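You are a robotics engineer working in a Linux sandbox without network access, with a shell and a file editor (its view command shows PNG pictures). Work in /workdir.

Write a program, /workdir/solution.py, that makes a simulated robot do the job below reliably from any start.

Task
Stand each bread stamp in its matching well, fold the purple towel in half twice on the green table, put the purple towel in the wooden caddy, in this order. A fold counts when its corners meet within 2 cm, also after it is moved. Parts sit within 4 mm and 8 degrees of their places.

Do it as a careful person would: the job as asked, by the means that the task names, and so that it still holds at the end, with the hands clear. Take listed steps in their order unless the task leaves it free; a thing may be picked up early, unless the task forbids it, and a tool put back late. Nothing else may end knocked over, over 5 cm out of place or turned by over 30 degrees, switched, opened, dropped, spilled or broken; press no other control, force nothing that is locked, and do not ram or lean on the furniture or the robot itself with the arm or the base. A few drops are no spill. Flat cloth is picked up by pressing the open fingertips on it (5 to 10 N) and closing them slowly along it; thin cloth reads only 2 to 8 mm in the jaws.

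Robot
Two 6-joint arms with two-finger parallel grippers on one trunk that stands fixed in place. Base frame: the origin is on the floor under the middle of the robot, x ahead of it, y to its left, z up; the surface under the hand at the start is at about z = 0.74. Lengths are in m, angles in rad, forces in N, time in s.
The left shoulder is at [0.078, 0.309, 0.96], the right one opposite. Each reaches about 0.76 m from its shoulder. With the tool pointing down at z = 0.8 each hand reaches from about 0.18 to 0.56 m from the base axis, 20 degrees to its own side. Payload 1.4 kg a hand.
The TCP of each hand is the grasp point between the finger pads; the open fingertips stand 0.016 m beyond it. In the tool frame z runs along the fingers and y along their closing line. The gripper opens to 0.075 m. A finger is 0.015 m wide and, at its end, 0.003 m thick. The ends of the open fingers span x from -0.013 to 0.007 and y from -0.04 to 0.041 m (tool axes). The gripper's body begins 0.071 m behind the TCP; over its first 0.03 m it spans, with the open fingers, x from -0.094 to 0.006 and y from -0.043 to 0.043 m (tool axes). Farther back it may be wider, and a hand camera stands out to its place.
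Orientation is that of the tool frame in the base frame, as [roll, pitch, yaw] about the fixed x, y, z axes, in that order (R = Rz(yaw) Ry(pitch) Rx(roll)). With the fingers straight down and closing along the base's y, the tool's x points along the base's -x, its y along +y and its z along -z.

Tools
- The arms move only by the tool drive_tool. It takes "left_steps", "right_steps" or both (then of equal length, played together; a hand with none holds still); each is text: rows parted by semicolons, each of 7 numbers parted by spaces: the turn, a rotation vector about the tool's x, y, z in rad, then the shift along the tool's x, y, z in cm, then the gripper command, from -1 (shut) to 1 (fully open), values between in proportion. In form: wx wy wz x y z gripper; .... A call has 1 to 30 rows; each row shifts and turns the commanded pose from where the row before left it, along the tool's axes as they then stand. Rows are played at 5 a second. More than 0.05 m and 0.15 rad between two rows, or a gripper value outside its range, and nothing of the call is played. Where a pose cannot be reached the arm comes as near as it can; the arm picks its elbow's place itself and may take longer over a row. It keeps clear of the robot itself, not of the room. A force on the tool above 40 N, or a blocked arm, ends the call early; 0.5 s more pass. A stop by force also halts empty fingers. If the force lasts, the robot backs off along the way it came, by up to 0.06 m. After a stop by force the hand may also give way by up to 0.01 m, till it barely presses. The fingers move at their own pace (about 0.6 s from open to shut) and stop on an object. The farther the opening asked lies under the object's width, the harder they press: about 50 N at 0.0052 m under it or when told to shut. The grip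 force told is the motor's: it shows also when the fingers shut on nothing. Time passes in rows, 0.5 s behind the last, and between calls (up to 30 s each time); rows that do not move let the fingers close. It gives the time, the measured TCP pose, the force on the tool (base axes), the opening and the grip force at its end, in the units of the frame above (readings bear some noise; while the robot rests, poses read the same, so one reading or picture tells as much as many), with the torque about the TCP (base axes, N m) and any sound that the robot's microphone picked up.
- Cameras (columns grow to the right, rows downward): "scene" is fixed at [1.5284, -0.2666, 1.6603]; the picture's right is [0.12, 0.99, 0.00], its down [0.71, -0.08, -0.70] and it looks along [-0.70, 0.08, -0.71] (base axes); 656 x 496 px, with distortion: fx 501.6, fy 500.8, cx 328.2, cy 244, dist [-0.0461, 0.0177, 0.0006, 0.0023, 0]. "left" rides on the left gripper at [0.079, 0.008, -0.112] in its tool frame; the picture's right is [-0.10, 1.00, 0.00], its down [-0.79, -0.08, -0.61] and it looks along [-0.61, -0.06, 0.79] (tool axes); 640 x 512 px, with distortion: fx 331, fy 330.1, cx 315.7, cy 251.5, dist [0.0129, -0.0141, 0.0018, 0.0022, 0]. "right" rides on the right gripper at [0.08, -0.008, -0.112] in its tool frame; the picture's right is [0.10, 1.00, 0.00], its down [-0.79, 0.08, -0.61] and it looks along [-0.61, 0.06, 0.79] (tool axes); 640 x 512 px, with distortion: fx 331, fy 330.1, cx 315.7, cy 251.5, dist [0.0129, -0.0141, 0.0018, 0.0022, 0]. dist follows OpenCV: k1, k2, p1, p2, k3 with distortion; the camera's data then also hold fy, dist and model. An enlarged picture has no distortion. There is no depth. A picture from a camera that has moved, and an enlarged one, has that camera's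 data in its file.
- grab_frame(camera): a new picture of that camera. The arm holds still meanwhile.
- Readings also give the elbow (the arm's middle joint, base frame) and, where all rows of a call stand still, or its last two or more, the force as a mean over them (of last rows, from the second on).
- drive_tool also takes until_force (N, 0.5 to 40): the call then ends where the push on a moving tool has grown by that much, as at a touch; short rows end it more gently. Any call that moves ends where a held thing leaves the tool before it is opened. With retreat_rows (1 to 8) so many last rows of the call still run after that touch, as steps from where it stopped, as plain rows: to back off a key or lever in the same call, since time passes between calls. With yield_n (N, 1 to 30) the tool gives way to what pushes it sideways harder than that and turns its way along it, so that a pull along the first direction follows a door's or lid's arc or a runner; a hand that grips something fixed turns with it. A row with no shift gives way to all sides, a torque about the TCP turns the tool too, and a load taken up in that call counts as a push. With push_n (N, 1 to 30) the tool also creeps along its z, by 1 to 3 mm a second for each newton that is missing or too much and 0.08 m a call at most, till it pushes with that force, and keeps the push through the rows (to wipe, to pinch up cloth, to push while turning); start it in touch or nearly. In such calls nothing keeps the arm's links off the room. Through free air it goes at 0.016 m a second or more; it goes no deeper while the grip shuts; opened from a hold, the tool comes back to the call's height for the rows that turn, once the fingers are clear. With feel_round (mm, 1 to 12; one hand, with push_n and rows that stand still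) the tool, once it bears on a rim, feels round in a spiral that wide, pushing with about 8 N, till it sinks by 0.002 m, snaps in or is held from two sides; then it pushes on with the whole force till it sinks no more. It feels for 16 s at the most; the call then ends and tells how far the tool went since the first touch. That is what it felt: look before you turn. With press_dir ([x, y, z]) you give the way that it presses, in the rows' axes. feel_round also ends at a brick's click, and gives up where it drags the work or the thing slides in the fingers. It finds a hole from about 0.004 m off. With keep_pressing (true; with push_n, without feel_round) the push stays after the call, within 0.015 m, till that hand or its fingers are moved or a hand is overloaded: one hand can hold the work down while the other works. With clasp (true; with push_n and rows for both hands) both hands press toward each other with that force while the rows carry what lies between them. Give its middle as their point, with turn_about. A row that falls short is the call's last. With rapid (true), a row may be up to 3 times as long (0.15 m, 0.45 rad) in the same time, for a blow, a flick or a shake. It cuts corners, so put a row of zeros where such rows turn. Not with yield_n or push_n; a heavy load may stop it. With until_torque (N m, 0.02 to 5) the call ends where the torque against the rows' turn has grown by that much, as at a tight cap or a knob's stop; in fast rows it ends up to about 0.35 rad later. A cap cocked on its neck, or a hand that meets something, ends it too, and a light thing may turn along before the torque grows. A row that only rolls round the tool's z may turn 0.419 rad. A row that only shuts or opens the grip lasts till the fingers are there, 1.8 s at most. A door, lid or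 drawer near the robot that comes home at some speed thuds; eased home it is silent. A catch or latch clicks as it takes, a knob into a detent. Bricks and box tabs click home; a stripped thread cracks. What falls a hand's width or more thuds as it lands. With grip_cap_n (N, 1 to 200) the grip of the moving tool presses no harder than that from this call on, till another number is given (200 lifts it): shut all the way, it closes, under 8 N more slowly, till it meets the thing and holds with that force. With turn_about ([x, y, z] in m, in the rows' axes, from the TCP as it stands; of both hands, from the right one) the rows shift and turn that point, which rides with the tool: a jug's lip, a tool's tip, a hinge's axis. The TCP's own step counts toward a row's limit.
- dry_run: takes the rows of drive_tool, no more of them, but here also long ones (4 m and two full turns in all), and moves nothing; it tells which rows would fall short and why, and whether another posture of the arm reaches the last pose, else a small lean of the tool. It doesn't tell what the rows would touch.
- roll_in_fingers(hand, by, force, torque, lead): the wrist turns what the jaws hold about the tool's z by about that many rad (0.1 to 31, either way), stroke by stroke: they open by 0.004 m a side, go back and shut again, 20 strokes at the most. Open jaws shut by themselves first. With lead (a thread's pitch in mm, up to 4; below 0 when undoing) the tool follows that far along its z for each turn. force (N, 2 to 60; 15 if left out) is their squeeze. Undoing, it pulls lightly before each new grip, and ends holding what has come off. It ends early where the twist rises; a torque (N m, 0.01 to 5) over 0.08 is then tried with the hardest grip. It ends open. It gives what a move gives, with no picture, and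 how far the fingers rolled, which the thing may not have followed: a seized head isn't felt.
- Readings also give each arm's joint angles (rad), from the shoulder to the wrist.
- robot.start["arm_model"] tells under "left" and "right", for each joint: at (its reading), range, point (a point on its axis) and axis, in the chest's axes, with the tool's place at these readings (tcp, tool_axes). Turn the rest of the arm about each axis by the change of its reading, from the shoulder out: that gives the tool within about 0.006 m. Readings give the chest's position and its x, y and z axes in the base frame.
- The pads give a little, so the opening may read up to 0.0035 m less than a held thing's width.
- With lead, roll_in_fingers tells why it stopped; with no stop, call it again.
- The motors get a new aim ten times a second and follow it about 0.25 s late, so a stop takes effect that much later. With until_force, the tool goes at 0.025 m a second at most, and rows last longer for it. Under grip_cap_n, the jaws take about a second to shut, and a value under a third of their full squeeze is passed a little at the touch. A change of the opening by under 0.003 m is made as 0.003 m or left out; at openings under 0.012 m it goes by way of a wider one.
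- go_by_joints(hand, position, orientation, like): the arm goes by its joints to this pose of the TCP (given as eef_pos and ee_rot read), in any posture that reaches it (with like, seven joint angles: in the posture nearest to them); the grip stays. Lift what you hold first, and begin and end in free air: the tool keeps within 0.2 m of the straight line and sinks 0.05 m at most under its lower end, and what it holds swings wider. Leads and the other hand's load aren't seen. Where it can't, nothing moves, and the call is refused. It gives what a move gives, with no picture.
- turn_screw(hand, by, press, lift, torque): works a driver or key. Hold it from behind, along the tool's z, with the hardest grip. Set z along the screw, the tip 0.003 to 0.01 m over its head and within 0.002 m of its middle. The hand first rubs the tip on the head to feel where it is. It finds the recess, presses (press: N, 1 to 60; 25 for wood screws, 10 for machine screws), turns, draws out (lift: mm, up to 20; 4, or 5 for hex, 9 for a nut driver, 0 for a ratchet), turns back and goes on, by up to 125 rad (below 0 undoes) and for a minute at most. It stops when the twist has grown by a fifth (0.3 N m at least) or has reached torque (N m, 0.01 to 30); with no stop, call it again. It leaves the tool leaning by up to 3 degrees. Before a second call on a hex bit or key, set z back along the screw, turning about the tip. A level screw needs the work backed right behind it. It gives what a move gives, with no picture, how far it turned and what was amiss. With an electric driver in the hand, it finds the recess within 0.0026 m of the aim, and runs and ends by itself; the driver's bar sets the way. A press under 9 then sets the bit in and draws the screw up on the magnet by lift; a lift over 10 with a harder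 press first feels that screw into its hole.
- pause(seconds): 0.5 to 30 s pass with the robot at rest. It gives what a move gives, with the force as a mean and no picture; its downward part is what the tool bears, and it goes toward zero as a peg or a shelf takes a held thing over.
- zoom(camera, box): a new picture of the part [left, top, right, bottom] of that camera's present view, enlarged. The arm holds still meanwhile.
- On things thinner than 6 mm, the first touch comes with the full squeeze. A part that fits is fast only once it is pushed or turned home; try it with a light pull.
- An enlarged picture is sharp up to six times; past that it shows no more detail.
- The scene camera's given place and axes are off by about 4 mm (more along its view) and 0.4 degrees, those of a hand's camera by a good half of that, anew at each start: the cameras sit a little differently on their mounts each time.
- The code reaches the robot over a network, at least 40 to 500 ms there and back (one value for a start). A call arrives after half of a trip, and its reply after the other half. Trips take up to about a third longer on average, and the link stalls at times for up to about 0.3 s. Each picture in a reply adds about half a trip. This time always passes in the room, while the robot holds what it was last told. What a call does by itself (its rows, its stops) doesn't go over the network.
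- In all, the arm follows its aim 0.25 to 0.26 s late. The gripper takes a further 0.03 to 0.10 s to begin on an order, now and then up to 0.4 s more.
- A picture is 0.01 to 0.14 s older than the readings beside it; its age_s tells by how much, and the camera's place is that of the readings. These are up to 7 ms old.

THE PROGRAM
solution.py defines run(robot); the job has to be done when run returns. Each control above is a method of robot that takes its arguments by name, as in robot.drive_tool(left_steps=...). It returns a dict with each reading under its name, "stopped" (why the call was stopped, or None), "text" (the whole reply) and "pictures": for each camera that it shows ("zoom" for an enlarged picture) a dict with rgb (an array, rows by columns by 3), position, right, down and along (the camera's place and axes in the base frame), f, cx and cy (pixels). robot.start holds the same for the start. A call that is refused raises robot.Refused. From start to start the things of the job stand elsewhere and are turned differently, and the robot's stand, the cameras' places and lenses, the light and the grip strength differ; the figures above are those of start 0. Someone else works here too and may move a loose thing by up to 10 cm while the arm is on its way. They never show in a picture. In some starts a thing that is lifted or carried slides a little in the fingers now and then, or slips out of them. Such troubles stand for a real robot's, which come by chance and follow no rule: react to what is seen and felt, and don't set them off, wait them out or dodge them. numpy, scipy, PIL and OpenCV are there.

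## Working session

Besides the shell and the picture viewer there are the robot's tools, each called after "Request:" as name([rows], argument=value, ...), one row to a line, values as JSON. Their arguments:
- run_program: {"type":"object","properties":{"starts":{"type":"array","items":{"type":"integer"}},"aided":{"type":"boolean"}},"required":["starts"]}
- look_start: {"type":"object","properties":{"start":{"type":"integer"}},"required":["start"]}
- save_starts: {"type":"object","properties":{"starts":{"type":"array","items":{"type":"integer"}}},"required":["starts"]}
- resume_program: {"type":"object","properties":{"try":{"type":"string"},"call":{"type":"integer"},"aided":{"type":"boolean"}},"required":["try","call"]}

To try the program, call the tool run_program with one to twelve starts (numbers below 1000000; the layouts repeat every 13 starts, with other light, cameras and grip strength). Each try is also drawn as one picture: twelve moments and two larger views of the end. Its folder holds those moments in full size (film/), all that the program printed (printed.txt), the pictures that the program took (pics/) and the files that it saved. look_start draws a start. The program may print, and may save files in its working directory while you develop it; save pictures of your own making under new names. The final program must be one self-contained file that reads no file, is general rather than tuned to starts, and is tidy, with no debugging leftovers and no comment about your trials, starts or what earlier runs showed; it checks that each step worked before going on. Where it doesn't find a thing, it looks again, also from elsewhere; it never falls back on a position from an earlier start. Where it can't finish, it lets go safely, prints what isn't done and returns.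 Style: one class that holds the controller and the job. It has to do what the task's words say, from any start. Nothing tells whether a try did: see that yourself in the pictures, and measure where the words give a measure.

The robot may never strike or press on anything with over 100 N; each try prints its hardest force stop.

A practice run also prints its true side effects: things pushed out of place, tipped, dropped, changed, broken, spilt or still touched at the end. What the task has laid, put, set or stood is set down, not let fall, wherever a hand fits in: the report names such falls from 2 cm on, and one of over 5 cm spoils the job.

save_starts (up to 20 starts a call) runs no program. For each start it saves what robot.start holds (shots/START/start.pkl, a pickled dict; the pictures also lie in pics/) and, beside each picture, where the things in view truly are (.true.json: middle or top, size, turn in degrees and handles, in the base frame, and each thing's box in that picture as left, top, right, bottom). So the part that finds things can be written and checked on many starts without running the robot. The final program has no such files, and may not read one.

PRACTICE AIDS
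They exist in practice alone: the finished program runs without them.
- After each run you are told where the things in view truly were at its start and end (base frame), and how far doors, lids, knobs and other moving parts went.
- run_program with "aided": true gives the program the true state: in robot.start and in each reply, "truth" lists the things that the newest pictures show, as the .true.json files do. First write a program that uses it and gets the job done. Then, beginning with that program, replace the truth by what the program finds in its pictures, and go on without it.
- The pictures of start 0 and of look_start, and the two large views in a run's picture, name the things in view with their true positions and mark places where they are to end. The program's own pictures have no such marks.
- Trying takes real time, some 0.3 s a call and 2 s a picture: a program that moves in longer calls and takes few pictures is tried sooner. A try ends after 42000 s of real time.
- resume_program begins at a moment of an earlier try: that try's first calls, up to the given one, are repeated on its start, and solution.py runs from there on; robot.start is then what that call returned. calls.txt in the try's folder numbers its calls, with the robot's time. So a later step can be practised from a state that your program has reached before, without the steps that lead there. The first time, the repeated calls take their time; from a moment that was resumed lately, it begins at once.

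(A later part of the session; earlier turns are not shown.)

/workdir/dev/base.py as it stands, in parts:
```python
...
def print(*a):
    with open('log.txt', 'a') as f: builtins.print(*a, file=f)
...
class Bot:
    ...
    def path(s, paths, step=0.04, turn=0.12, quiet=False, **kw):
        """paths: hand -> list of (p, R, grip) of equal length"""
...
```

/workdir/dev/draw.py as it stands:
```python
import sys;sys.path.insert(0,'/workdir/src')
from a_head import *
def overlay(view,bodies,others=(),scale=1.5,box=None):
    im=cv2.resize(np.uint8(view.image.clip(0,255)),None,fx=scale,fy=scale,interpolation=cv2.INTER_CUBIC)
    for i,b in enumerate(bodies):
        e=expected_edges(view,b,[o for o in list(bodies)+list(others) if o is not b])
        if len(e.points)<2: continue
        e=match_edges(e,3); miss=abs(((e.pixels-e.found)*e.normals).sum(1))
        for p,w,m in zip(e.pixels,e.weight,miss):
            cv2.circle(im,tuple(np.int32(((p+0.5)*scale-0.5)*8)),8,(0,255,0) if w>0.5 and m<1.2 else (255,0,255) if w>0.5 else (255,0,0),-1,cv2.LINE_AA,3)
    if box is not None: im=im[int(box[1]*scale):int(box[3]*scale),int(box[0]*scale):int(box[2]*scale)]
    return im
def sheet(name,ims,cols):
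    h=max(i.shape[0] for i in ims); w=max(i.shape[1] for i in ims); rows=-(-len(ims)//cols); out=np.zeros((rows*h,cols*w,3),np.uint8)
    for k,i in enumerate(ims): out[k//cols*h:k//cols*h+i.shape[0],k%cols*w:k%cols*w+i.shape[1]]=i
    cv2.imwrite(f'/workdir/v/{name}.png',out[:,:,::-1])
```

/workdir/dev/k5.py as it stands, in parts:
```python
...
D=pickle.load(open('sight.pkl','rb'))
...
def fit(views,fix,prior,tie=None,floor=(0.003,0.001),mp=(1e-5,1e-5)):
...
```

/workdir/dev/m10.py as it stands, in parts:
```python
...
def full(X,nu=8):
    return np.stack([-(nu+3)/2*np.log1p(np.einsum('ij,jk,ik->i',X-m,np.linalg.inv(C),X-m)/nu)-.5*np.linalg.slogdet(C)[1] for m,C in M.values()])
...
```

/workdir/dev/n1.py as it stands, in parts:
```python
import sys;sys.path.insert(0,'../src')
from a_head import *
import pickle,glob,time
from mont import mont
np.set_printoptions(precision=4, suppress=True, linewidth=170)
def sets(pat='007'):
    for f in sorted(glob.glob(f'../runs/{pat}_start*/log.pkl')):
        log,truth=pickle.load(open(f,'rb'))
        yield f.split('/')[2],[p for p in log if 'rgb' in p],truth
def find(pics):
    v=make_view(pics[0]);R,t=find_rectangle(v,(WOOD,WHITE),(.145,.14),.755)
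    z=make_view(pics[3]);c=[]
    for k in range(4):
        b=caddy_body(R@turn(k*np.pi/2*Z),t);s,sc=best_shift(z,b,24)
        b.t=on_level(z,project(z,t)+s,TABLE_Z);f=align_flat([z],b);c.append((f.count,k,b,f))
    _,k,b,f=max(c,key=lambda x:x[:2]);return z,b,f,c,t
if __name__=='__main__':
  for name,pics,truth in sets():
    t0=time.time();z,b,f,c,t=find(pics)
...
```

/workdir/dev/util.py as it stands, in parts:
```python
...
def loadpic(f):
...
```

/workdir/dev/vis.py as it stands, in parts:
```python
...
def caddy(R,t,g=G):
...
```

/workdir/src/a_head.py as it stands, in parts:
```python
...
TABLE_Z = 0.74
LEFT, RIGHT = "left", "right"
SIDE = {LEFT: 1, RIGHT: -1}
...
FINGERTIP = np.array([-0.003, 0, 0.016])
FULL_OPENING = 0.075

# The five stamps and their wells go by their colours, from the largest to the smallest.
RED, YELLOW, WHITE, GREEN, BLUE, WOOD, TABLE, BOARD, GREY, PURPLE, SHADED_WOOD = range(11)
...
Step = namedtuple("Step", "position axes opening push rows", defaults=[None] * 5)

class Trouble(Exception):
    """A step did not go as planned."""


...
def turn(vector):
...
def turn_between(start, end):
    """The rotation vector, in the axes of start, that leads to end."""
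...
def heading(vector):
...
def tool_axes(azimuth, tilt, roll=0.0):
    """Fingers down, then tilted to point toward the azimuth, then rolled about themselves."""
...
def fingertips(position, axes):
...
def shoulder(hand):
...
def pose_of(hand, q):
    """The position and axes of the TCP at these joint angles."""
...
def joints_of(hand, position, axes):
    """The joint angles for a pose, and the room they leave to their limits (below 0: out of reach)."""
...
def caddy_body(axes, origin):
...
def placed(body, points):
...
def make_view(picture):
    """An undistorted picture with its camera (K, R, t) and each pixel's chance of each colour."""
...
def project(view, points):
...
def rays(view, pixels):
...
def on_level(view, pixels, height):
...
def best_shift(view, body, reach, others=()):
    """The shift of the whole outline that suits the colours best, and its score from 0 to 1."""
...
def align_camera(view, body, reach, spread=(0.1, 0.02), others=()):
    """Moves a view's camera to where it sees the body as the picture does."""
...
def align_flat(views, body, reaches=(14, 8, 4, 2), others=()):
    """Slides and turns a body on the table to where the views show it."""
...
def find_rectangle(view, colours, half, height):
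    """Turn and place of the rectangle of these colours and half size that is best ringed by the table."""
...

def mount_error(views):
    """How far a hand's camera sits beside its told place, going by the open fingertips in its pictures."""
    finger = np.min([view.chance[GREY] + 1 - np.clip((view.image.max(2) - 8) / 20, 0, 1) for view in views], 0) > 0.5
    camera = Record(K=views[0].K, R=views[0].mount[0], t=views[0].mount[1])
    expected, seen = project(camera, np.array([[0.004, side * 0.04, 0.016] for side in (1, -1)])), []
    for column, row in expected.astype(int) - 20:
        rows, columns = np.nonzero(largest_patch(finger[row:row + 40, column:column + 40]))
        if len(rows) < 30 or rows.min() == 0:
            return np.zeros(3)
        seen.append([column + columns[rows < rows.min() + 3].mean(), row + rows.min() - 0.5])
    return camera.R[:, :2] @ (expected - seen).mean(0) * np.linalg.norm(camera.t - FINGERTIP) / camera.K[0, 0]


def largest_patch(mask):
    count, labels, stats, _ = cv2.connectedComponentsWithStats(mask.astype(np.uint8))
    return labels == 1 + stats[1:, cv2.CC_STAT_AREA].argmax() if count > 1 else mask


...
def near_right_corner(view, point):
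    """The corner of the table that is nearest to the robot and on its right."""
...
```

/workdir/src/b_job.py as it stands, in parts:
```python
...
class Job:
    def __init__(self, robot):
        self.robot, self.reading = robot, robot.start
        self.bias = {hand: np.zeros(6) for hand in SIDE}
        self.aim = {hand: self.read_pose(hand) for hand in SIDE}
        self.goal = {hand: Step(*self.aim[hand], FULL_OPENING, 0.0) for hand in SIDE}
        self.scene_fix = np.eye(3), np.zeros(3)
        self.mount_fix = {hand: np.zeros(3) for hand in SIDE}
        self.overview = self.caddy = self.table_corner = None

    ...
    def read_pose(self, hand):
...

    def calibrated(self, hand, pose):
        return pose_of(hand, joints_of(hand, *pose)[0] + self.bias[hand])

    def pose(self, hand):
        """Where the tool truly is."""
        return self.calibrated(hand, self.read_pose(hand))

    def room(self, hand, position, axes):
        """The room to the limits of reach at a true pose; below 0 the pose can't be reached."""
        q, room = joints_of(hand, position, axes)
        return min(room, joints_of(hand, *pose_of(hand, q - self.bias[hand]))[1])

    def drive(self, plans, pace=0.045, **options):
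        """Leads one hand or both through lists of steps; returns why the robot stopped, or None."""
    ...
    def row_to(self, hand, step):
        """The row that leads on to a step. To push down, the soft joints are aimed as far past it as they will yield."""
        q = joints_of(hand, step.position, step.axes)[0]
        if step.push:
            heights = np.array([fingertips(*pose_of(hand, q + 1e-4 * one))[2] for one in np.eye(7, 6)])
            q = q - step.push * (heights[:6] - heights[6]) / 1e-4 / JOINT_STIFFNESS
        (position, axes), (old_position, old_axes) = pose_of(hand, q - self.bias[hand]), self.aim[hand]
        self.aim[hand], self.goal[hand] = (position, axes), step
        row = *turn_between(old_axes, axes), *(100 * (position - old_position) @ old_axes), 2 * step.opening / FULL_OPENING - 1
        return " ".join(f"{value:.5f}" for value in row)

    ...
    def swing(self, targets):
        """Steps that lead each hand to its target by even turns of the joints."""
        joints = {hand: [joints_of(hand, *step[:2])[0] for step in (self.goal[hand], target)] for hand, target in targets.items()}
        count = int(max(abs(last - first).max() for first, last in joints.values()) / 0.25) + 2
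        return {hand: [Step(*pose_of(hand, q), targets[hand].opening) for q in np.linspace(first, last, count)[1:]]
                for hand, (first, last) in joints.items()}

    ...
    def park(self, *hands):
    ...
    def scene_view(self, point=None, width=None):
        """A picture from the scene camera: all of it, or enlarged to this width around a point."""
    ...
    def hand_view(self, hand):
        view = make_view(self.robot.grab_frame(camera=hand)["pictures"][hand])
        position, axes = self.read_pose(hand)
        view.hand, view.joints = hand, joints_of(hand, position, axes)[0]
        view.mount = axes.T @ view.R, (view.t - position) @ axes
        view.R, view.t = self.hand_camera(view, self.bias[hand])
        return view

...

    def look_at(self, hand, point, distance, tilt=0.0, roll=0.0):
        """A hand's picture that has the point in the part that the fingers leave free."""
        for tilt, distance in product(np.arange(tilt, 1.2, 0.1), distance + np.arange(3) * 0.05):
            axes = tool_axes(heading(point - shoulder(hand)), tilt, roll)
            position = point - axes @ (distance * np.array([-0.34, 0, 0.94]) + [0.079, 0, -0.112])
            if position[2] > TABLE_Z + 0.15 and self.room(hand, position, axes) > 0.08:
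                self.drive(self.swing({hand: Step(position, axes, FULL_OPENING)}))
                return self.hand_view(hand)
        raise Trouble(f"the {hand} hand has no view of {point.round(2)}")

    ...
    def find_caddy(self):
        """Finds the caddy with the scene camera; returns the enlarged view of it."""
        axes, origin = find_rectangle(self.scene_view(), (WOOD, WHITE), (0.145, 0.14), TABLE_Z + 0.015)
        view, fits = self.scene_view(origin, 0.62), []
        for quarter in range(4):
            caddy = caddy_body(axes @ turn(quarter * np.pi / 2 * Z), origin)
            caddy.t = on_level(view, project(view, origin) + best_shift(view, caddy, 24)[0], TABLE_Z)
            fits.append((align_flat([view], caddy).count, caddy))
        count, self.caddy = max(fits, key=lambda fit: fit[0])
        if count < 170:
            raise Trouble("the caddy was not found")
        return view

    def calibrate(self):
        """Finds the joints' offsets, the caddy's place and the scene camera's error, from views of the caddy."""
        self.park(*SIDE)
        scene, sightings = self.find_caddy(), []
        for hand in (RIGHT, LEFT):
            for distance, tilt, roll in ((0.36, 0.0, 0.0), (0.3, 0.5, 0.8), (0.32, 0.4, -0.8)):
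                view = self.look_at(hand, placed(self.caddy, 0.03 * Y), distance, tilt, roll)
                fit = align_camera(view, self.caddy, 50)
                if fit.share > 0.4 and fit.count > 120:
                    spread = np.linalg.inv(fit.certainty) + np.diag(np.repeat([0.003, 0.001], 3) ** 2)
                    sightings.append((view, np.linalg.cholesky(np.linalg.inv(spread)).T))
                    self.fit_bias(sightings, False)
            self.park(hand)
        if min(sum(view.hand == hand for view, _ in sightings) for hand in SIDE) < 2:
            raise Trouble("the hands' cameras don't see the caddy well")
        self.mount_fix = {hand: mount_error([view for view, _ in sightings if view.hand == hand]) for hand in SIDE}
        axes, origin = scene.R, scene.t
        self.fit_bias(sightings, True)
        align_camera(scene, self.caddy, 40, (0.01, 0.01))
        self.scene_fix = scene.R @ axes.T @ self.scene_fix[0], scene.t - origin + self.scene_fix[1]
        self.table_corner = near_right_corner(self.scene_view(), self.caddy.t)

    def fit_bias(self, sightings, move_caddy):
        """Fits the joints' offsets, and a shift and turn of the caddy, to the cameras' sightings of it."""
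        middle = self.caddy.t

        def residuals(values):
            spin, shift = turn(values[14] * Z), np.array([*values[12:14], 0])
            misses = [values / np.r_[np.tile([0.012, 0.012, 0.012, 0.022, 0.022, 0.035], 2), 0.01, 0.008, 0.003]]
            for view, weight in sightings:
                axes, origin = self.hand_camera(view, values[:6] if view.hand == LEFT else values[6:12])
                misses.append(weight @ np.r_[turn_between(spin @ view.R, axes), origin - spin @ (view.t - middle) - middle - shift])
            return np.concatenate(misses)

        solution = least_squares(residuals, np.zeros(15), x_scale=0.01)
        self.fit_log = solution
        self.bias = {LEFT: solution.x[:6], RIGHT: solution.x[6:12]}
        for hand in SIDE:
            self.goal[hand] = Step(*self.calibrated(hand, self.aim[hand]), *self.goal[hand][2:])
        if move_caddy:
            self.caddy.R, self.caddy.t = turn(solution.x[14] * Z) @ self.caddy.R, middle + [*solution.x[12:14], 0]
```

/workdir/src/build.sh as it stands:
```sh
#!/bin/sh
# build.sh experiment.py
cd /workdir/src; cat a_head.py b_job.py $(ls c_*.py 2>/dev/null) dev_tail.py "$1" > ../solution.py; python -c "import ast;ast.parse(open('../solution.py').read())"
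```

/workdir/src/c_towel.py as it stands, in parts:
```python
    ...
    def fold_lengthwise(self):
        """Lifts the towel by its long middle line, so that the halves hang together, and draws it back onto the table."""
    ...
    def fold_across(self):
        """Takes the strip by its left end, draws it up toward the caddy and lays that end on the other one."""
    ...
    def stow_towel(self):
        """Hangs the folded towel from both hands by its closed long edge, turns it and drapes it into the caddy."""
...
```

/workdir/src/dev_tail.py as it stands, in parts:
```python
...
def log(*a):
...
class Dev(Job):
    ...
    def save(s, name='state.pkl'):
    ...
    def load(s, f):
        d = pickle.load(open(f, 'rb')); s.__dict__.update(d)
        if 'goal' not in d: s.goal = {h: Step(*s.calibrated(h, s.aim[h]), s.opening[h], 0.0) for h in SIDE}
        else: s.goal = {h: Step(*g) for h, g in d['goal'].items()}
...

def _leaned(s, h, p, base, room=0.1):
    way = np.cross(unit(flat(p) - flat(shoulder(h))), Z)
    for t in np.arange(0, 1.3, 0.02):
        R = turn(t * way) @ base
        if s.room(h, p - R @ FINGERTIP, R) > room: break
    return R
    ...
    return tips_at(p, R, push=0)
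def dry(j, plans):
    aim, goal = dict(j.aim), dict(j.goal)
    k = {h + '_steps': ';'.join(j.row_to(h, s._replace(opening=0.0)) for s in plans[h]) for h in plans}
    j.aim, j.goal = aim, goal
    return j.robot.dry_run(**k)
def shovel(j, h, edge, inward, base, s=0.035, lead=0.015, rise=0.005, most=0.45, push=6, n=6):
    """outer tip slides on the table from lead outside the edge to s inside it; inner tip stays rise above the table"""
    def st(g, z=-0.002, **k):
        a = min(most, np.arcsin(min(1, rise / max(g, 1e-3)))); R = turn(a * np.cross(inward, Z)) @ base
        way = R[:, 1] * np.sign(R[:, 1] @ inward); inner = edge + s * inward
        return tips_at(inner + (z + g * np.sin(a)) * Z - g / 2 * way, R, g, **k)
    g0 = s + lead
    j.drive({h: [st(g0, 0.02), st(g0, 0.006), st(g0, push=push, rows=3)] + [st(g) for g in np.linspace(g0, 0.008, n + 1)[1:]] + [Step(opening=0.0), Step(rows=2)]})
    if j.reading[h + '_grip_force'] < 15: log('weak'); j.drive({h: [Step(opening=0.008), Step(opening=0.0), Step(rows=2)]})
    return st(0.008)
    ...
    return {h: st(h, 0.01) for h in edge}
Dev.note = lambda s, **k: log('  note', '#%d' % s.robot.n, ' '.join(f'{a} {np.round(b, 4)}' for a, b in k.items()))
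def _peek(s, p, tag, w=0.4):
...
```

```bash
cd /workdir/dev; cat > k9.py <<'EOF'
from k5 import *
import k5
C=pickle.load(open('../runs/064_start0/carry.pkl','rb'))['data'][:28]
Q=np.array([joints_of(LEFT,*d['read'])[0] for d in C]); T=np.array([d['truth']['centre'] for d in C])
def ev(name,d,b):
    P=[pose_of(LEFT,q+d) for q in Q]
    v=np.mean([(t-p-b)@R for (p,R),t in zip(P,T)],0); r=np.array([p+b+R@v-t for (p,R),t in zip(P,T)])
    print(name,'v',(v*1000).round(1),'mean',(r.mean(0)*1000).round(1),'sd',(r.std(0)*1000).round(1),'max',(abs(r).max(0)*1000).round(1))
ev('carry fit',np.array([-.002,-.0045,.003,.097,-.015,-.033]),np.array([.0223,.0016,-.0074]))
for name in ('053_start0','064_start0'):
    d=D[name]; V=[v for v in d['views'] if v.hand==LEFT]
    a=fit(V,d['fix'][LEFT],[.012]*3+[.022,.022,.035]+[1e-5]*3); ev('old',a[0][:6],a[1])
    for pr in (.005,.003):
      for mp in ((1e-5,1e-5),(0.002,0.004),(1e-5,0.004)):
        c=fit(V,d['fix'][LEFT],[pr]*3+[.06,.04,.04]+[.004]*3,True,mp=mp,floor=(0.002,0.0006)); ev(f'tied {pr} {mp} chi {c[2]:.2f} {(c[0][9:]*1000).round(1)}',c[0][:6],c[1])
EOF
python k9.py
cat > k10.py <<'EOF'
import sys;sys.path.insert(0,'../src')
from a_head import *
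import pickle
from draw import *
np.set_printoptions(precision=4, suppress=True, linewidth=190)
ims=[]
for n in range(0,8):
    S=pickle.load(open(f'../shots/{n}/start.pkl','rb'))
    for hand in SIDE:
        v=make_view(S['pictures'][hand]); p,R=np.array(S[hand+'_eef_pos']),Rotation.from_euler('xyz',S[hand+'_ee_rot']).as_matrix()
        v.R,v.t=R.T@v.R,(v.t-p)@R
        e=project(v,np.array([[0.004, side * 0.04, 0.016] for side in (1, -1)]))
        if n<2: print(hand,v.t,v.K[[0,1,0,1],[0,1,2,2]],e.ravel())
        for c,r in e.astype(int): ims.append(cv2.resize(np.uint8(v.image[r-15:r+25,c-20:c+20]),None,fx=5,fy=5,interpolation=cv2.INTER_CUBIC))
sheet('a',ims,8)
EOF
python k10.py
```

```text
carry fit v [ 7.1  1.8 22.2] mean [ 0. -0.  0.] sd [0.6 0.8 1.1] max [1.5 1.6 2.4]
old v [ 2.3 -2.4 30.7] mean [-4.9  6.7 -3. ] sd [3.8 7.4 4. ] max [16.7 20.4 10.4]
tied 0.005 (1e-05, 1e-05) chi 2.32 [ 0. -0. -0. -0.  0.  0.] v [ 6.4  0.2 27.5] mean [-0.1  1.8  0.5] sd [1.6 2.3 1.4] max [3.1 6.8 3.4]
tied 0.005 (0.002, 0.004) chi 0.57 [ 3.1 -0.4 -2.1 -2.5  2.5  2.7] v [ 7.5  0.3 25.1] mean [0.8 1.6 0.7] sd [1.2 1.7 1.4] max [2.8 5.2 3.6]
tied 0.005 (1e-05, 0.004) chi 2.11 [ 0.  -0.  -0.  -1.3  1.2  3.6] v [ 6.3  0.5 27.3] mean [-0.1  1.8  0.5] sd [1.5 2.3 1.4] max [3.1 6.7 3.4]
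tied 0.003 (1e-05, 1e-05) chi 2.47 [ 0. -0. -0. -0.  0.  0.] v [ 6.2 -0.  27.6] mean [-0.3  2.1  0.3] sd [1.5 2.5 1.4] max [3.2 7.5 3.1]
tied 0.003 (0.002, 0.004) chi 0.58 [ 3.1 -0.4 -2.3 -2.5  2.5  2.7] v [ 7.5  0.3 25. ] mean [0.7 1.6 0.6] sd [1.2 1.7 1.4] max [2.7 5.2 3.5]
tied 0.003 (1e-05, 0.004) chi 2.21 [ 0.  -0.  -0.  -1.4  1.1  3.9] v [ 6.2  0.3 27.4] mean [-0.3  2.1  0.3] sd [1.4 2.4 1.4] max [3.1 7.2 3.2]
old v [ 2.4 -2.4 30.8] mean [-4.9  6.6 -2.9] sd [3.7 7.4 3.9] max [16.6 20.3 10.3]
tied 0.005 (1e-05, 1e-05) chi 1.86 [ 0.  0. -0. -0.  0.  0.] v [ 6.3  0.1 27.6] mean [-0.2  1.8  0.5] sd [1.5 2.4 1.4] max [3.1 7.  3.3]
tied 0.005 (0.002, 0.004) chi 0.41 [ 2.8 -0.1 -2.1 -2.   2.5  2.5] v [ 7.4  0.3 25.4] mean [0.6 1.5 0.6] sd [1.1 1.8 1.4] max [2.5 5.3 3.6]
tied 0.005 (1e-05, 0.004) chi 1.67 [ 0.  -0.  -0.  -0.9  1.7  2.9] v [ 6.3  0.4 27.5] mean [-0.2  1.8  0.5] sd [1.4 2.4 1.4] max [3.1 6.8 3.3]
tied 0.003 (1e-05, 1e-05) chi 1.96 [ 0. -0. -0. -0.  0.  0.] v [ 6.2 -0.1 27.8] mean [-0.4  2.1  0.4] sd [1.5 2.5 1.4] max [3.2 7.6 3.1]
tied 0.003 (0.002, 0.004) chi 0.42 [ 2.8 -0.1 -2.2 -2.   2.5  2.5] v [ 7.4  0.4 25.3] mean [0.5 1.5 0.6] sd [1.1 1.8 1.4] max [2.5 5.3 3.5]
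tied 0.003 (1e-05, 0.004) chi 1.74 [ 0.  -0.  -0.  -1.1  1.7  3.2] v [ 6.2  0.3 27.6] mean [-0.4  2.   0.4] sd [1.4 2.4 1.4] max [3.1 7.2 3.1]
left [ 0.0793  0.0077 -0.1114] [331.  330.1 315.7 251.5] [406.1887 203.7486 227.0581 218.9578]
right [ 0.0803 -0.0079 -0.1116] [331.  330.1 315.7 251.5] [404.1268 220.094  225.8858 205.0653]
left [ 0.0797  0.0079 -0.1115] [331.  330.1 315.7 251.5] [405.5417 203.6176 226.7035 218.5278]
right [ 0.0792 -0.0082 -0.1117] [331.  330.1 315.7 251.5] [405.8053 217.3239 226.8611 201.9838]
```

View /workdir/v/a.png

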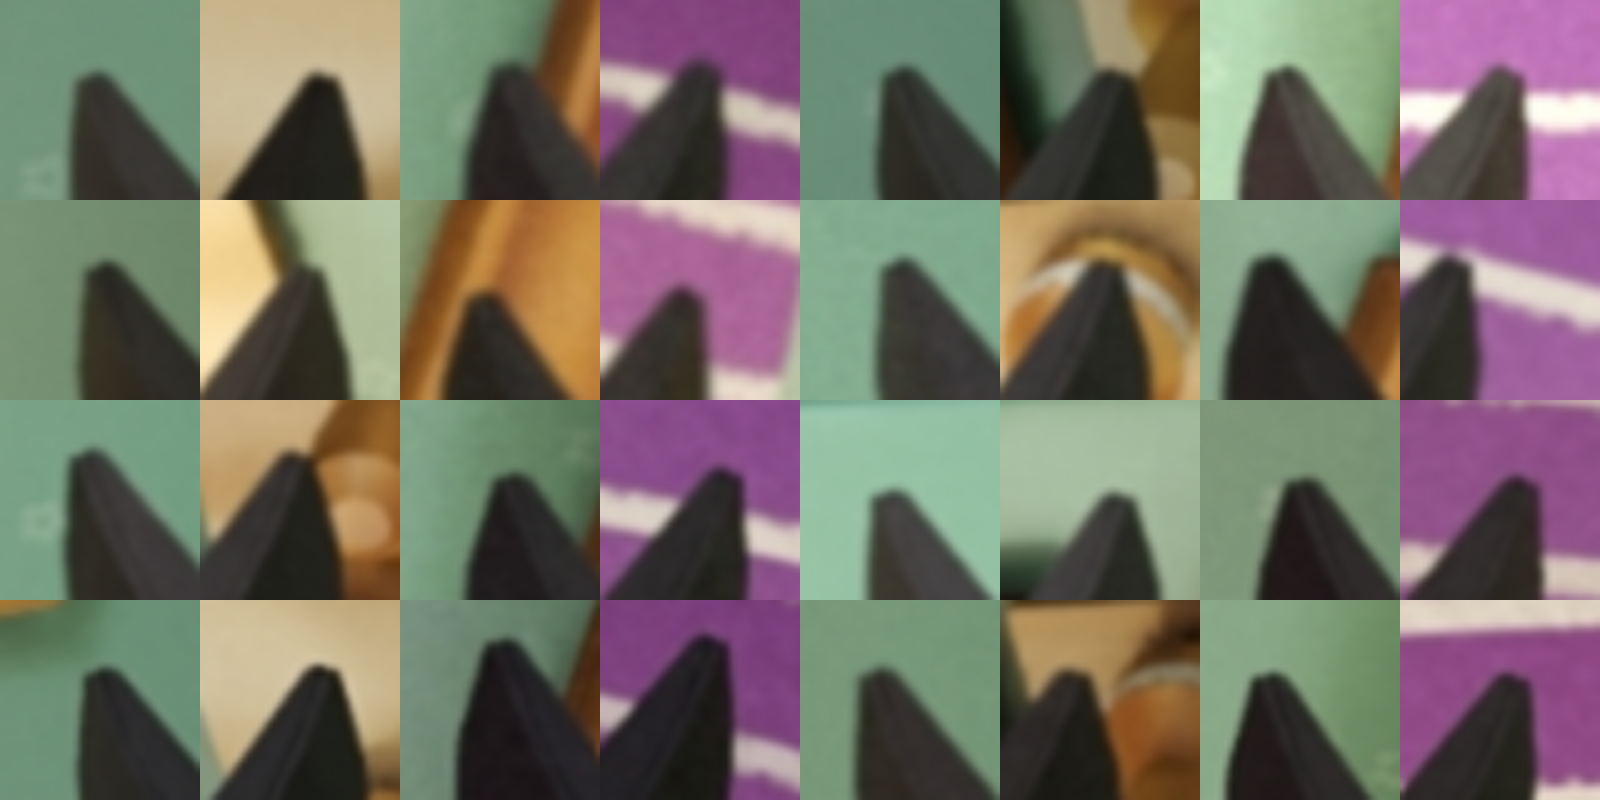

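```bash
cd /workdir/src; python - <<'EOF'
s=open('a_head.py').read()
a=s.index("\ndef mount_error"); b=s.index("def largest_patch")
s=s[:a]+'''def fingertip_pixels(views):
    """Where a hand's pictures show the ends of its open fingers, or None."""
    finger = np.min([view.chance[GREY] + 1 - np.clip((view.image.max(2) - 8) / 20, 0, 1) for view in views], 0) > 0.5
    seen = []
    for column, row in project(Record(K=views[0].K, R=views[0].mount[0], t=views[0].mount[1]), FINGER_ENDS).astype(int) - 20:
        rows, columns = np.nonzero(largest_patch(finger[row:row + 40, column:column + 40]))
        if len(rows) < 30 or rows.min() == 0:
            return None
        seen.append([column + columns[rows < rows.min() + 5].mean(), row + rows.min() + 1.5 - min(2, np.sum(rows <= rows.min() + 1) / 4)])
    return np.array(seen)


'''+s[b:]
s=s.replace("FULL_OPENING = 0.075\n","FULL_OPENING = 0.075\nFINGER_ENDS = np.array([[0.004, 0.04, 0.016], [0.004, -0.04, 0.016]])  # as a hand's camera sees them, in tool axes\n")
open('a_head.py','w').write(s)
EOF
cd ../dev; cat > k11.py <<'EOF'
import sys;sys.path.insert(0,'../src')
from a_head import *
import pickle,glob
from util import loadpic
np.set_printoptions(precision=2, suppress=True, linewidth=190)
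E={h:[] for h in SIDE}
for n in range(20):
    S=pickle.load(open(f'../shots/{n}/start.pkl','rb'))
    for hand in SIDE:
        v=make_view(S['pictures'][hand]); p,R=np.array(S[hand+'_eef_pos']),Rotation.from_euler('xyz',S[hand+'_ee_rot']).as_matrix()
        v.mount=R.T@v.R,(v.t-p)@R; v.R,v.t=v.mount
        s=fingertip_pixels([v])
        if s is None: print(n,hand,None); continue
        d=s-project(v,FINGER_ENDS); e=np.r_[d.mean(0),d[0]-d[1]]; E[hand].append(e)
        more=[]
        for f in sorted(glob.glob(f'../runs/0[05][73]_start{n}/pics/0[01]*_{hand}.png'))[:5]:
            w=make_view(loadpic(f)); w.mount=v.mount; t=fingertip_pixels([w])
            if t is not None: d=t-project(v,FINGER_ENDS); more.append(np.r_[d.mean(0),d[0]-d[1]])
        print(n,hand,e,np.std(more,0) if more else '')
for h in SIDE: print(h,np.median(E[h],0),np.mean(E[h],0),np.std(E[h],0))
EOF
python k11.py
```

```text
0 left [ 1.37 -0.6  -4.2   0.71] [0.35 0.64 0.66 1.46]
0 right [  3.61  -7.33  11.72 -11.53] [2.03 2.98 3.35 5.55]
1 left [-0.91 -1.57  2.74  0.91] 
1 right [-2.78 -1.65 -2.23 -0.34] 
2 left [-0.95 -3.87  3.66  3.11] [0.39 1.92 0.58 3.4 ]
2 right [-4.31  3.48  0.99  0.62] [0. 0. 0. 0.]
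3 left [ 0.07 -3.16  0.71  0.12] [0.29 0.37 0.47 0.83]
3 right [-9.37 -4.46  5.12  1.86] [0. 0. 0. 0.]
4 left [-2.55 -4.74  0.72 -0.95] [0.49 0.4  0.79 0.72]
4 right [ 2.83 -0.58  0.3  -1.09] [0. 0. 0. 0.]
5 left [-0.29  3.   -3.11  0.79] [0.35 0.69 0.62 0.78]
5 right [ 0.77  0.42 -1.64 -1.22] [0. 0. 0. 0.]
6 left [ 1.91 -1.9  -2.05  1.68] [0.17 0.28 0.42 0.94]
6 right [  9.13 -11.11  18.7  -10.83] [0. 0. 0. 0.]
7 left None
7 right [-3.04  0.26 -6.67 -2.17] [0. 0. 0. 0.]
8 left [ 2.23 -0.05  6.06  0.68] [0.3  0.48 0.28 0.74]
8 right [ -0.16  -1.41 -13.7   -3.34] [0. 0. 0. 0.]
9 left [-1.58 -2.81 -4.25  1.69] [1.66 1.93 3.56 4.37]
9 right [ 1.9  -4.41 -2.08  0.28] [0.15 0.32 0.63 0.74]
10 left [ 0.09 -7.22 -4.77  3.6 ] [0.14 0.94 0.6  1.62]
10 right [ 3.37 -0.69 -0.06 -0.24] [0. 0. 0. 0.]
11 left [ 8.21 -0.69 -2.76  0.21] [0.44 1.12 1.03 2.24]
11 right [ 3.46  1.25 -0.45 -0.33] [0. 0. 0. 0.]
12 left [ 5.81 -4.16  2.01  0.79] [0.07 0.55 0.41 1.1 ]
12 right [ 3.87 -4.85  0.47 -0.14] [0. 0. 0. 0.]
13 left [-1.96  0.54 -0.33  0.5 ] 
13 right [-1.71  0.76  7.03 -0.8 ] 
14 left [-1.23 -6.7   0.06 -0.91] 
14 right [ 3.53  3.26 -1.81 -1.02] 
15 left [-3.61 -9.21  1.05  7.33] 
15 right [-4.05 -4.57 -2.21 -1.01] 
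16 left [-3.15 -4.03 -0.97  0.05] 
16 right [ 2.83 -3.81  1.7  -0.94] 
17 left [-1.06 -3.74 -6.63 -0.96] 
17 right [-0.74  2.54 -5.83 -1.58] 
18 left [-2.64 -0.89  1.22 -0.05] 
18 right [ 2.85 -3.86  1.04 -1.22] 
19 left [ 2.36 -2.87  1.08 -0.86] [0.24 0.54 0.24 0.74]
19 right [ 1.03 -6.8   4.18 -5.45] [0. 0. 0. 0.]
left [-0.91 -2.87  0.06  0.68] [ 0.11 -2.88 -0.51  0.97] [2.94 2.83 3.13 1.93]
right [ 1.47 -1.53  0.12 -1.02] [ 0.65 -2.18  0.73 -2.02] [3.95 3.73 6.56 3.38]
```

```bash
cd /workdir/src; python - <<'EOF'
s=open('a_head.py').read()
a=s.index("def fingertip_pixels"); b=s.index("def largest_patch")
s=s[:a]+'''def fingertip_pixels(views):
    """Where a hand's pictures show the ends of its dark open fingers, or None."""
    light, seen = np.sqrt(np.max([view.image.max(2) for view in views], 0)), []
    for column, row in project(Record(K=views[0].K, R=views[0].mount[0], t=views[0].mount[1]), FINGER_ENDS).astype(int) - 20:
        patch = light[row:row + 40, column:column + 40]
        dark, bright = np.percentile(patch, [10, 55])
        finger = np.clip(2 * (bright - patch) / (bright - dark + 1e-6) - 0.5, 0, 1)
        finger *= cv2.dilate(np.uint8(largest_patch(finger > 0.5)), np.ones((3, 3)))
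        area = finger.sum(1).cumsum()
        if area[0] > 0 or area[-1] < 100 or bright - dark < 2:
            return None
        seen.append([column + np.interp(40, area, (finger @ np.arange(40)).cumsum()) / 40, row + np.interp(40, area, np.arange(40))])
    return np.array(seen)


'''+s[b:]
open('a_head.py','w').write(s)
EOF
cd ../dev; cat > k11.py <<'EOF'
import sys;sys.path.insert(0,'../src')
from a_head import *
import pickle,glob
from util import loadpic
np.set_printoptions(precision=2, suppress=True, linewidth=190)
E={h:[] for h in SIDE}; P=[]
for n in range(20):
    S=pickle.load(open(f'../shots/{n}/start.pkl','rb'))
    for hand in SIDE:
        v=make_view(S['pictures'][hand]); p,R=np.array(S[hand+'_eef_pos']),Rotation.from_euler('xyz',S[hand+'_ee_rot']).as_matrix()
        v.mount=R.T@v.R,(v.t-p)@R; v.R,v.t=v.mount
        W=[v]+[make_view(loadpic(f)) for f in sorted(glob.glob(f'../runs/0[015][738]_start{n}/pics/0[01]*_{hand}.png')) if '/000_' not in f][:3]
        for w in W: w.mount=v.mount
        def e(V):
            s=fingertip_pixels(V)
            if s is None: return np.full(4,np.nan)
            d=s-project(v,FINGER_ENDS); return np.r_[d.mean(0),d[0]-d[1]]
        E[hand].append(e(W)); s=fingertip_pixels(W)
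        if s is not None: r=rays(v,s); P.append(v.t+r*((0.016-v.t[2])/r[:,2:]))
        print(n,hand,len(W),e(W),np.std([e(W[:k]+W[k+1:]) for k in range(len(W))],0) if len(W)>2 else '')
for h in SIDE: print(h,np.nanmedian(E[h],0),np.nanmean(E[h],0),np.nanstd(E[h],0))
print(np.mean(P,0)*1000,np.median(P,0)*1000)
EOF
python k11.py
```

```text
0 left 4 [ 1.21  3.23 -4.32  0.03] [nan nan nan nan]
0 right 4 [0.14 1.6  3.82 0.67] [0.08 0.17 0.2  0.26]
1 left 1 [nan nan nan nan] 
1 right 1 [-2.59  2.16 -2.57  0.58] 
2 left 4 [-0.02  1.89  1.48 -0.04] [0.01 0.08 0.07 0.25]
2 right 1 [-4.12  6.69  0.89  0.86] 
3 left 4 [-0.06  0.73  0.3  -0.22] [0.05 0.08 0.1  0.21]
3 right 1 [-5.59 -0.33 12.83 -0.89] 
4 left 4 [-2.66 -1.21 -0.15 -0.59] [0.05 0.07 0.14 0.11]
4 right 4 [ 2.73  3.03 -1.13  0.7 ] [0.04 0.1  0.04 0.16]
5 left 4 [-0.22  7.09 -3.68  0.13] [0.02 0.01 0.01 0.07]
5 right 1 [ 0.87  4.07 -1.88 -0.29] 
6 left 4 [ 1.78  2.08 -2.17  0.6 ] [0.03 0.03 0.07 0.15]
6 right 1 [ 0.28 -3.49 -0.22  0.41] 
7 left 4 [-5.25  2.44  2.57 -0.37] [0.02 0.03 0.08 0.16]
7 right 1 [-2.85  3.86 -7.16 -0.28] 
8 left 4 [ 2.72  4.46  5.02 -0.16] [0.02 0.09 0.06 0.14]
8 right 1 [  1.25   4.52 -10.77  -1.67] 
9 left 3 [-1.71  1.22 -4.66  0.6 ] [0.04 0.05 0.09 0.12]
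9 right 4 [ 1.74 -0.42 -1.79 -0.51] [0.01 0.04 0.06 0.07]
10 left 4 [-0.44 -1.53 -4.02 -0.03] [0.07 0.03 0.08 0.17]
10 right 1 [ 3.46  2.9  -0.44 -0.07] 
11 left 4 [ 7.2   2.96 -1.39 -0.47] [0.1  0.11 0.2  0.14]
11 right 1 [ 3.56  4.5  -0.76  0.16] 
12 left 4 [ 5.71 -0.29  1.87 -0.27] [0.03 0.03 0.08 0.15]
12 right 1 [ 4.07 -0.47 -0.11 -0.92] 
13 left 1 [-2.12  4.64 -0.55 -0.19] 
13 right 1 [-1.47  3.95  6.33  0.92] 
14 left 1 [-0.97 -3.06 -1.31 -1.03] 
14 right 1 [ 3.8   6.42 -2.29  0.44] 
15 left 1 [nan nan nan nan] 
15 right 1 [-3.93 -0.97 -2.76 -1.  ] 
16 left 1 [-3.12 -0.09 -1.81 -0.95] 
16 right 1 [ 2.82  0.42  1.16 -0.17] 
17 left 1 [-0.66 -0.19 -8.05  0.22] 
17 right 1 [-0.54  5.66 -6.17 -0.64] 
18 left 1 [-4.61  1.83  4.47  0.72] 
18 right 1 [ 3.19 -0.33  0.42  0.25] 
19 left 4 [ 2.36  1.26  0.85 -0.35] [0.03 0.06 0.08 0.31]
19 right 1 [ 0.46 -1.46  2.62 -0.36] 
left [-0.33  1.55 -0.93 -0.18] [-0.05  1.52 -0.86 -0.13] [3.13 2.39 3.26 0.47]
right [ 0.67  2.53 -0.6  -0.12] [ 0.36  2.12 -0.5  -0.09] [2.87 2.8  4.78 0.69]
[[  3.08  40.1   16.  ]
 [  3.03 -39.92  16.  ]] [[  3.03  40.16  16.  ]
 [  3.1  -39.75  16.  ]]
```

```bash
cd /workdir/src; cp b_job.py ../dev/b_job_old.py; python - <<'EOF'
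s=open('a_head.py').read()
s=s.replace("[[0.004, 0.04, 0.016], [0.004, -0.04, 0.016]]","[[0.003, 0.04, 0.016], [0.003, -0.04, 0.016]]")
s=s.replace('''class Trouble(Exception):''','''# What an arm's readings miss: offsets of its joints, a shift of its base, and a turn and a shift of its camera.
JOINTS, BASE, CAMERA_TURN, CAMERA_SHIFT = slice(0, 6), slice(6, 9), slice(9, 12), slice(12, 15)
ERROR_SPREAD = np.r_[0.004, 0.004, 0.004, 0.06, 0.04, 0.05, np.repeat([0.05, 0.003], 3), 0.002, 0.002, 0.003]


class Trouble(Exception):''')
open('a_head.py','w').write(s)

s=open('b_job.py').read()
s=s.replace("""        self.bias = {hand: np.zeros(6) for hand in SIDE}
""","""        self.error = {hand: np.zeros(15) for hand in SIDE}
""").replace("""        self.mount_fix = {hand: np.zeros(3) for hand in SIDE}
""","")
s=s.replace('''    def calibrated(self, hand, pose):
        return pose_of(hand, joints_of(hand, *pose)[0] + self.bias[hand])
''','''    def true_pose(self, hand, q):
        """Where the tool truly is when the joints read these angles."""
        position, axes = pose_of(hand, q + self.error[hand][JOINTS])
        return position + self.error[hand][BASE], axes

    def joints(self, hand, position, axes):
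        """What the joints read when the tool truly is at this pose."""
        return joints_of(hand, position - self.error[hand][BASE], axes)[0] - self.error[hand][JOINTS]
''')
s=s.replace("return self.calibrated(hand, self.read_pose(hand))","return self.true_pose(hand, joints_of(hand, *self.read_pose(hand))[0])")
s=s.replace('''        q, room = joints_of(hand, position, axes)
        return min(room, joints_of(hand, *pose_of(hand, q - self.bias[hand]))[1])
''','''        q, room = joints_of(hand, position - self.error[hand][BASE], axes)
        return min(room, joints_of(hand, *pose_of(hand, q - self.error[hand][JOINTS]))[1])
''')
s=s.replace('''        q = joints_of(hand, step.position, step.axes)[0]
        if step.push:
            heights = np.array([fingertips(*pose_of(hand, q + 1e-4 * one))[2] for one in np.eye(7, 6)])''','''        q = self.joints(hand, step.position, step.axes)
        if step.push:
            heights = np.array([fingertips(*self.true_pose(hand, q + 1e-4 * one))[2] for one in np.eye(7, 6)])''')
s=s.replace("pose_of(hand, q - self.bias[hand]), self.aim[hand]","pose_of(hand, q), self.aim[hand]")
s=s.replace("[joints_of(hand, *step[:2])[0] for step in (self.goal[hand], target)]","[self.joints(hand, *step[:2]) for step in (self.goal[hand], target)]")
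s=s.replace("[Step(*pose_of(hand, q), targets[hand].opening)","[Step(*self.true_pose(hand, q), targets[hand].opening)")
a=s.index("        view.R, view.t = self.hand_camera(view, self.bias[hand])"); b=s.index("    def look_at")
s=s[:a]+'''        view.R, view.t = self.hand_camera(view)
        return view

    def mounted(self, view):
        """The true axes and place, in the tool's frame, of the camera that took a hand's picture."""
        (axes, origin), error = view.mount, self.error[view.hand]
        return axes @ turn(error[CAMERA_TURN]), origin + axes @ error[CAMERA_SHIFT]

    def hand_camera(self, view):
        (position, axes), (mount_axes, mount_origin) = self.true_pose(view.hand, view.joints), self.mounted(view)
        return axes @ mount_axes, position + axes @ mount_origin

'''+s[b:]
s=s.replace("""                self.drive(self.swing({hand: Step(position, axes, FULL_OPENING)}))
                return""","""                self.drive({hand: self.swing({hand: Step(position, axes, FULL_OPENING)})[hand] + [Step(rows=1)]})
                return""")
s=s.replace("if count < 170:","if count < 250:")
a=s.index("    def calibrate(self):")
s=s[:a]+'''    def calibrate(self):
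        """Finds the errors of both arms and of the scene camera, and the caddy's place, from views of the caddy."""
        self.park(*SIDE)
        scene, sightings, finger_ends = self.find_caddy(), [], []
        for hand in (RIGHT, LEFT):
            views = [self.hand_view(hand)]
            for distance, tilt, roll in ((0.36, 0.0, 0.0), (0.3, 0.5, 0.8), (0.32, 0.4, -0.8)):
                views.append(self.look_at(hand, placed(self.caddy, 0.03 * Y), distance, tilt, roll))
                fit = align_camera(views[-1], self.caddy, 50)
                if fit.share > 0.5 and fit.count > 250:
                    spread = np.linalg.inv(fit.certainty) + np.diag(np.repeat([0.002, 0.0006], 3) ** 2)
                    sightings.append((views[-1], np.linalg.cholesky(np.linalg.inv(spread)).T))
                    self.fit_errors(sightings, finger_ends)
            pixels = fingertip_pixels(views)
            finger_ends += [(views[0], pixels)] * (pixels is not None)
            self.park(hand)
        if min(sum(view.hand == hand for view, _ in sightings) for hand in SIDE) < 2:
            raise Trouble("the hands' cameras don't see the caddy well")
        axes, origin = scene.R, scene.t
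        shift, spin = self.fit_errors(sightings, finger_ends)
        self.caddy.R, self.caddy.t = spin @ self.caddy.R, self.caddy.t + shift
        align_camera(scene, self.caddy, 40, (0.01, 0.01))
        self.scene_fix = scene.R @ axes.T @ self.scene_fix[0], scene.t - origin + self.scene_fix[1]
        self.table_corner = near_right_corner(self.scene_view(), self.caddy.t)

    def fit_errors(self, sightings, finger_ends):
        """Fits the arms' errors to where the hands' cameras saw the caddy and their own fingers.

        Returns the shift and the turn of the caddy that go with them.
        """
        def residuals(values):
            self.error = {LEFT: values[:15], RIGHT: values[15:30]}
            shift, spin = np.array([*values[30:32], 0]), turn(values[32] * Z)
            misses = [values / np.r_[ERROR_SPREAD, ERROR_SPREAD, 0.01, 0.008, 0.003]]
            for hand in SIDE:  # pointing down ahead of its shoulder, a hand is within millimetres of where it reads
                ahead = shoulder(hand) + [0.34, 0, -0.11]
                misses.append((self.true_pose(hand, joints_of(hand, ahead, tool_axes(0, 0))[0])[0] - ahead) / 0.004)
            for view, weight in sightings:
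                axes, origin = self.hand_camera(view)
                misses.append(weight @ np.r_[turn_between(spin @ view.R, axes), origin - spin @ (view.t - self.caddy.t) - self.caddy.t - shift])
            for view, pixels in finger_ends:
                axes, origin = self.mounted(view)
                misses.append((project(Record(K=view.K, R=axes, t=origin), FINGER_ENDS) - pixels).ravel() / 0.5)
            return np.concatenate(misses)

        solution = least_squares(residuals, np.zeros(33), x_scale=0.01, loss="soft_l1", f_scale=2)
        self.fit_log = solution
        residuals(solution.x)
        for hand in SIDE:
            self.goal[hand] = Step(*self.true_pose(hand, joints_of(hand, *self.aim[hand])[0]), *self.goal[hand][2:])
        return np.array([*solution.x[30:32], 0]), turn(solution.x[32] * Z)
'''
open('b_job.py','w').write(s)
s=open('dev_tail.py').read()
a=s.index("        if 'goal' not in d:"); b=s.index("    def z(")
s=s[:a]+"        s.goal = {h: Step(*g) for h, g in d['goal'].items()}; s.overview.image = np.zeros((496, 656, 0))\n"+s[b:]
s=s[:s.index("def _leaned")]+s[s.index("def dry("):s.index("def shovel")]+s[s.index("Dev.note ="):]
s+='''def _calibrate(s):
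    Job.calibrate(s); s.off = s.caddy.t - s.robot.truth['wooden caddy']['centre']; s.off[2] = 0; s.save()
    log('CAL off', s.off, 'yaw', heading(s.caddy.R[:, 0]), 'corner', s.table_corner, 'chi', (s.fit_log.fun[39:] ** 2).mean().round(2), len(s.fit_log.fun), *[(s.error[h] * 1000).round().astype(int) for h in SIDE])
Dev.calibrate = _calibrate
'''
open('dev_tail.py','w').write(s)
EOF
grep -n "bias\|calibrated\|mount_fix" a_head.py b_job.py c_towel.py dev_tail.py
cat > e48.py <<'EOF'
def run(robot):
    j = Dev(robot); t0 = time.time(); j.calibrate()
    j.fold_lengthwise(); log('real', time.time() - t0)
    j.fold_across(); log('real', time.time() - t0)
    j.stow_towel(); j.peek(j.caddy.t, 'in'); log('real', time.time() - t0)
EOF
./build.sh e48.py; cd ../dev; python - <<'EOF'
import sys;sys.path.insert(0,'../src')
from a_head import *
import pickle,time,glob
from util import loadpic
# scene-camera caddy search with the new body
for d in ['../runs/018_start4','../runs/053_start0','../runs/053_start9']:
    v=make_view(loadpic(d+'/pics/002_scene.png')); z=make_view(loadpic(d+'/pics/003_zoom.png'))
    R,t=find_rectangle(v,(WOOD,WHITE),(.145,.14),.755); t0=time.time(); c=[]
    for k in range(4):
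        b=caddy_body(R@turn(k*np.pi/2*Z),t); b.t=on_level(z,project(z,t)+best_shift(z,b,24)[0],TABLE_Z); f=align_flat([z],b); c.append((int(f.count),round(f.share,2),b.t.round(3)[:2].tolist()))
    print(c,time.time()-t0)
from n1 import *
for name,pics,truth in sets():
    z,b,f,c,t=find(pics); T=[x for x in truth if x['name']=='wooden caddy' and 'centre' in x][0]
    print(name,((b.t-T['centre'])[:2]*1000).round(1),'yaw %.1f'%(np.degrees(heading(b.R[:,0]))),[int(x[0]) for x in c],round(f.share,2))
EOF
```

```text
a_head.py:4:target against which the scene camera and the joints of both arms are calibrated.
[(982, np.float64(0.9), [0.466, 0.197]), (513, np.float64(0.48), [0.472, 0.201]), (694, np.float64(0.63), [0.466, 0.196]), (486, np.float64(0.44), [0.471, 0.201])] 0.47572922706604004
[(893, np.float64(0.79), [0.484, 0.09]), (344, np.float64(0.31), [0.489, 0.089]), (645, np.float64(0.56), [0.484, 0.09]), (446, np.float64(0.39), [0.489, 0.096])] 0.49344849586486816
[(575, np.float64(0.52), [0.548, 0.181]), (582, np.float64(0.54), [0.546, 0.19]), (423, np.float64(0.38), [0.549, 0.183]), (534, np.float64(0.48), [0.545, 0.19])] 0.49048876762390137
007_start0 [ 8.4 -7.3] yaw -1.0 [811, 424, 593, 390] 0.81
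007_start10 [ 0.5 18.3] yaw -0.3 [394, 788, 417, 534] 0.81
007_start11 [ 7.4 -3.4] yaw 0.1 [633, 430, 414, 417] 0.63
007_start12 [ 9.2 -7. ] yaw -0.1 [923, 471, 591, 463] 0.91
007_start19 [18.5  0.5] yaw -0.2 [328, 637, 353, 436] 0.68
007_start2 [ 1.8 -7.2] yaw -0.4 [990, 454, 692, 442] 0.96
007_start3 [  5.8 -28. ] yaw 0.2 [599, 414, 410, 415] 0.62
007_start4 [-4.1  6.6] yaw 0.0 [886, 454, 644, 426] 0.91
007_start5 [ 8.4 15.2] yaw 0.2 [361, 581, 322, 412] 0.64
007_start6 [-21.8   4.3] yaw -0.0 [388, 545, 403, 378] 0.58
007_start7 [-5.  11.1] yaw -1.3 [740, 514, 500, 489] 0.75
007_start8 [1.  8.6] yaw 0.0 [963, 424, 684, 358] 0.98
```

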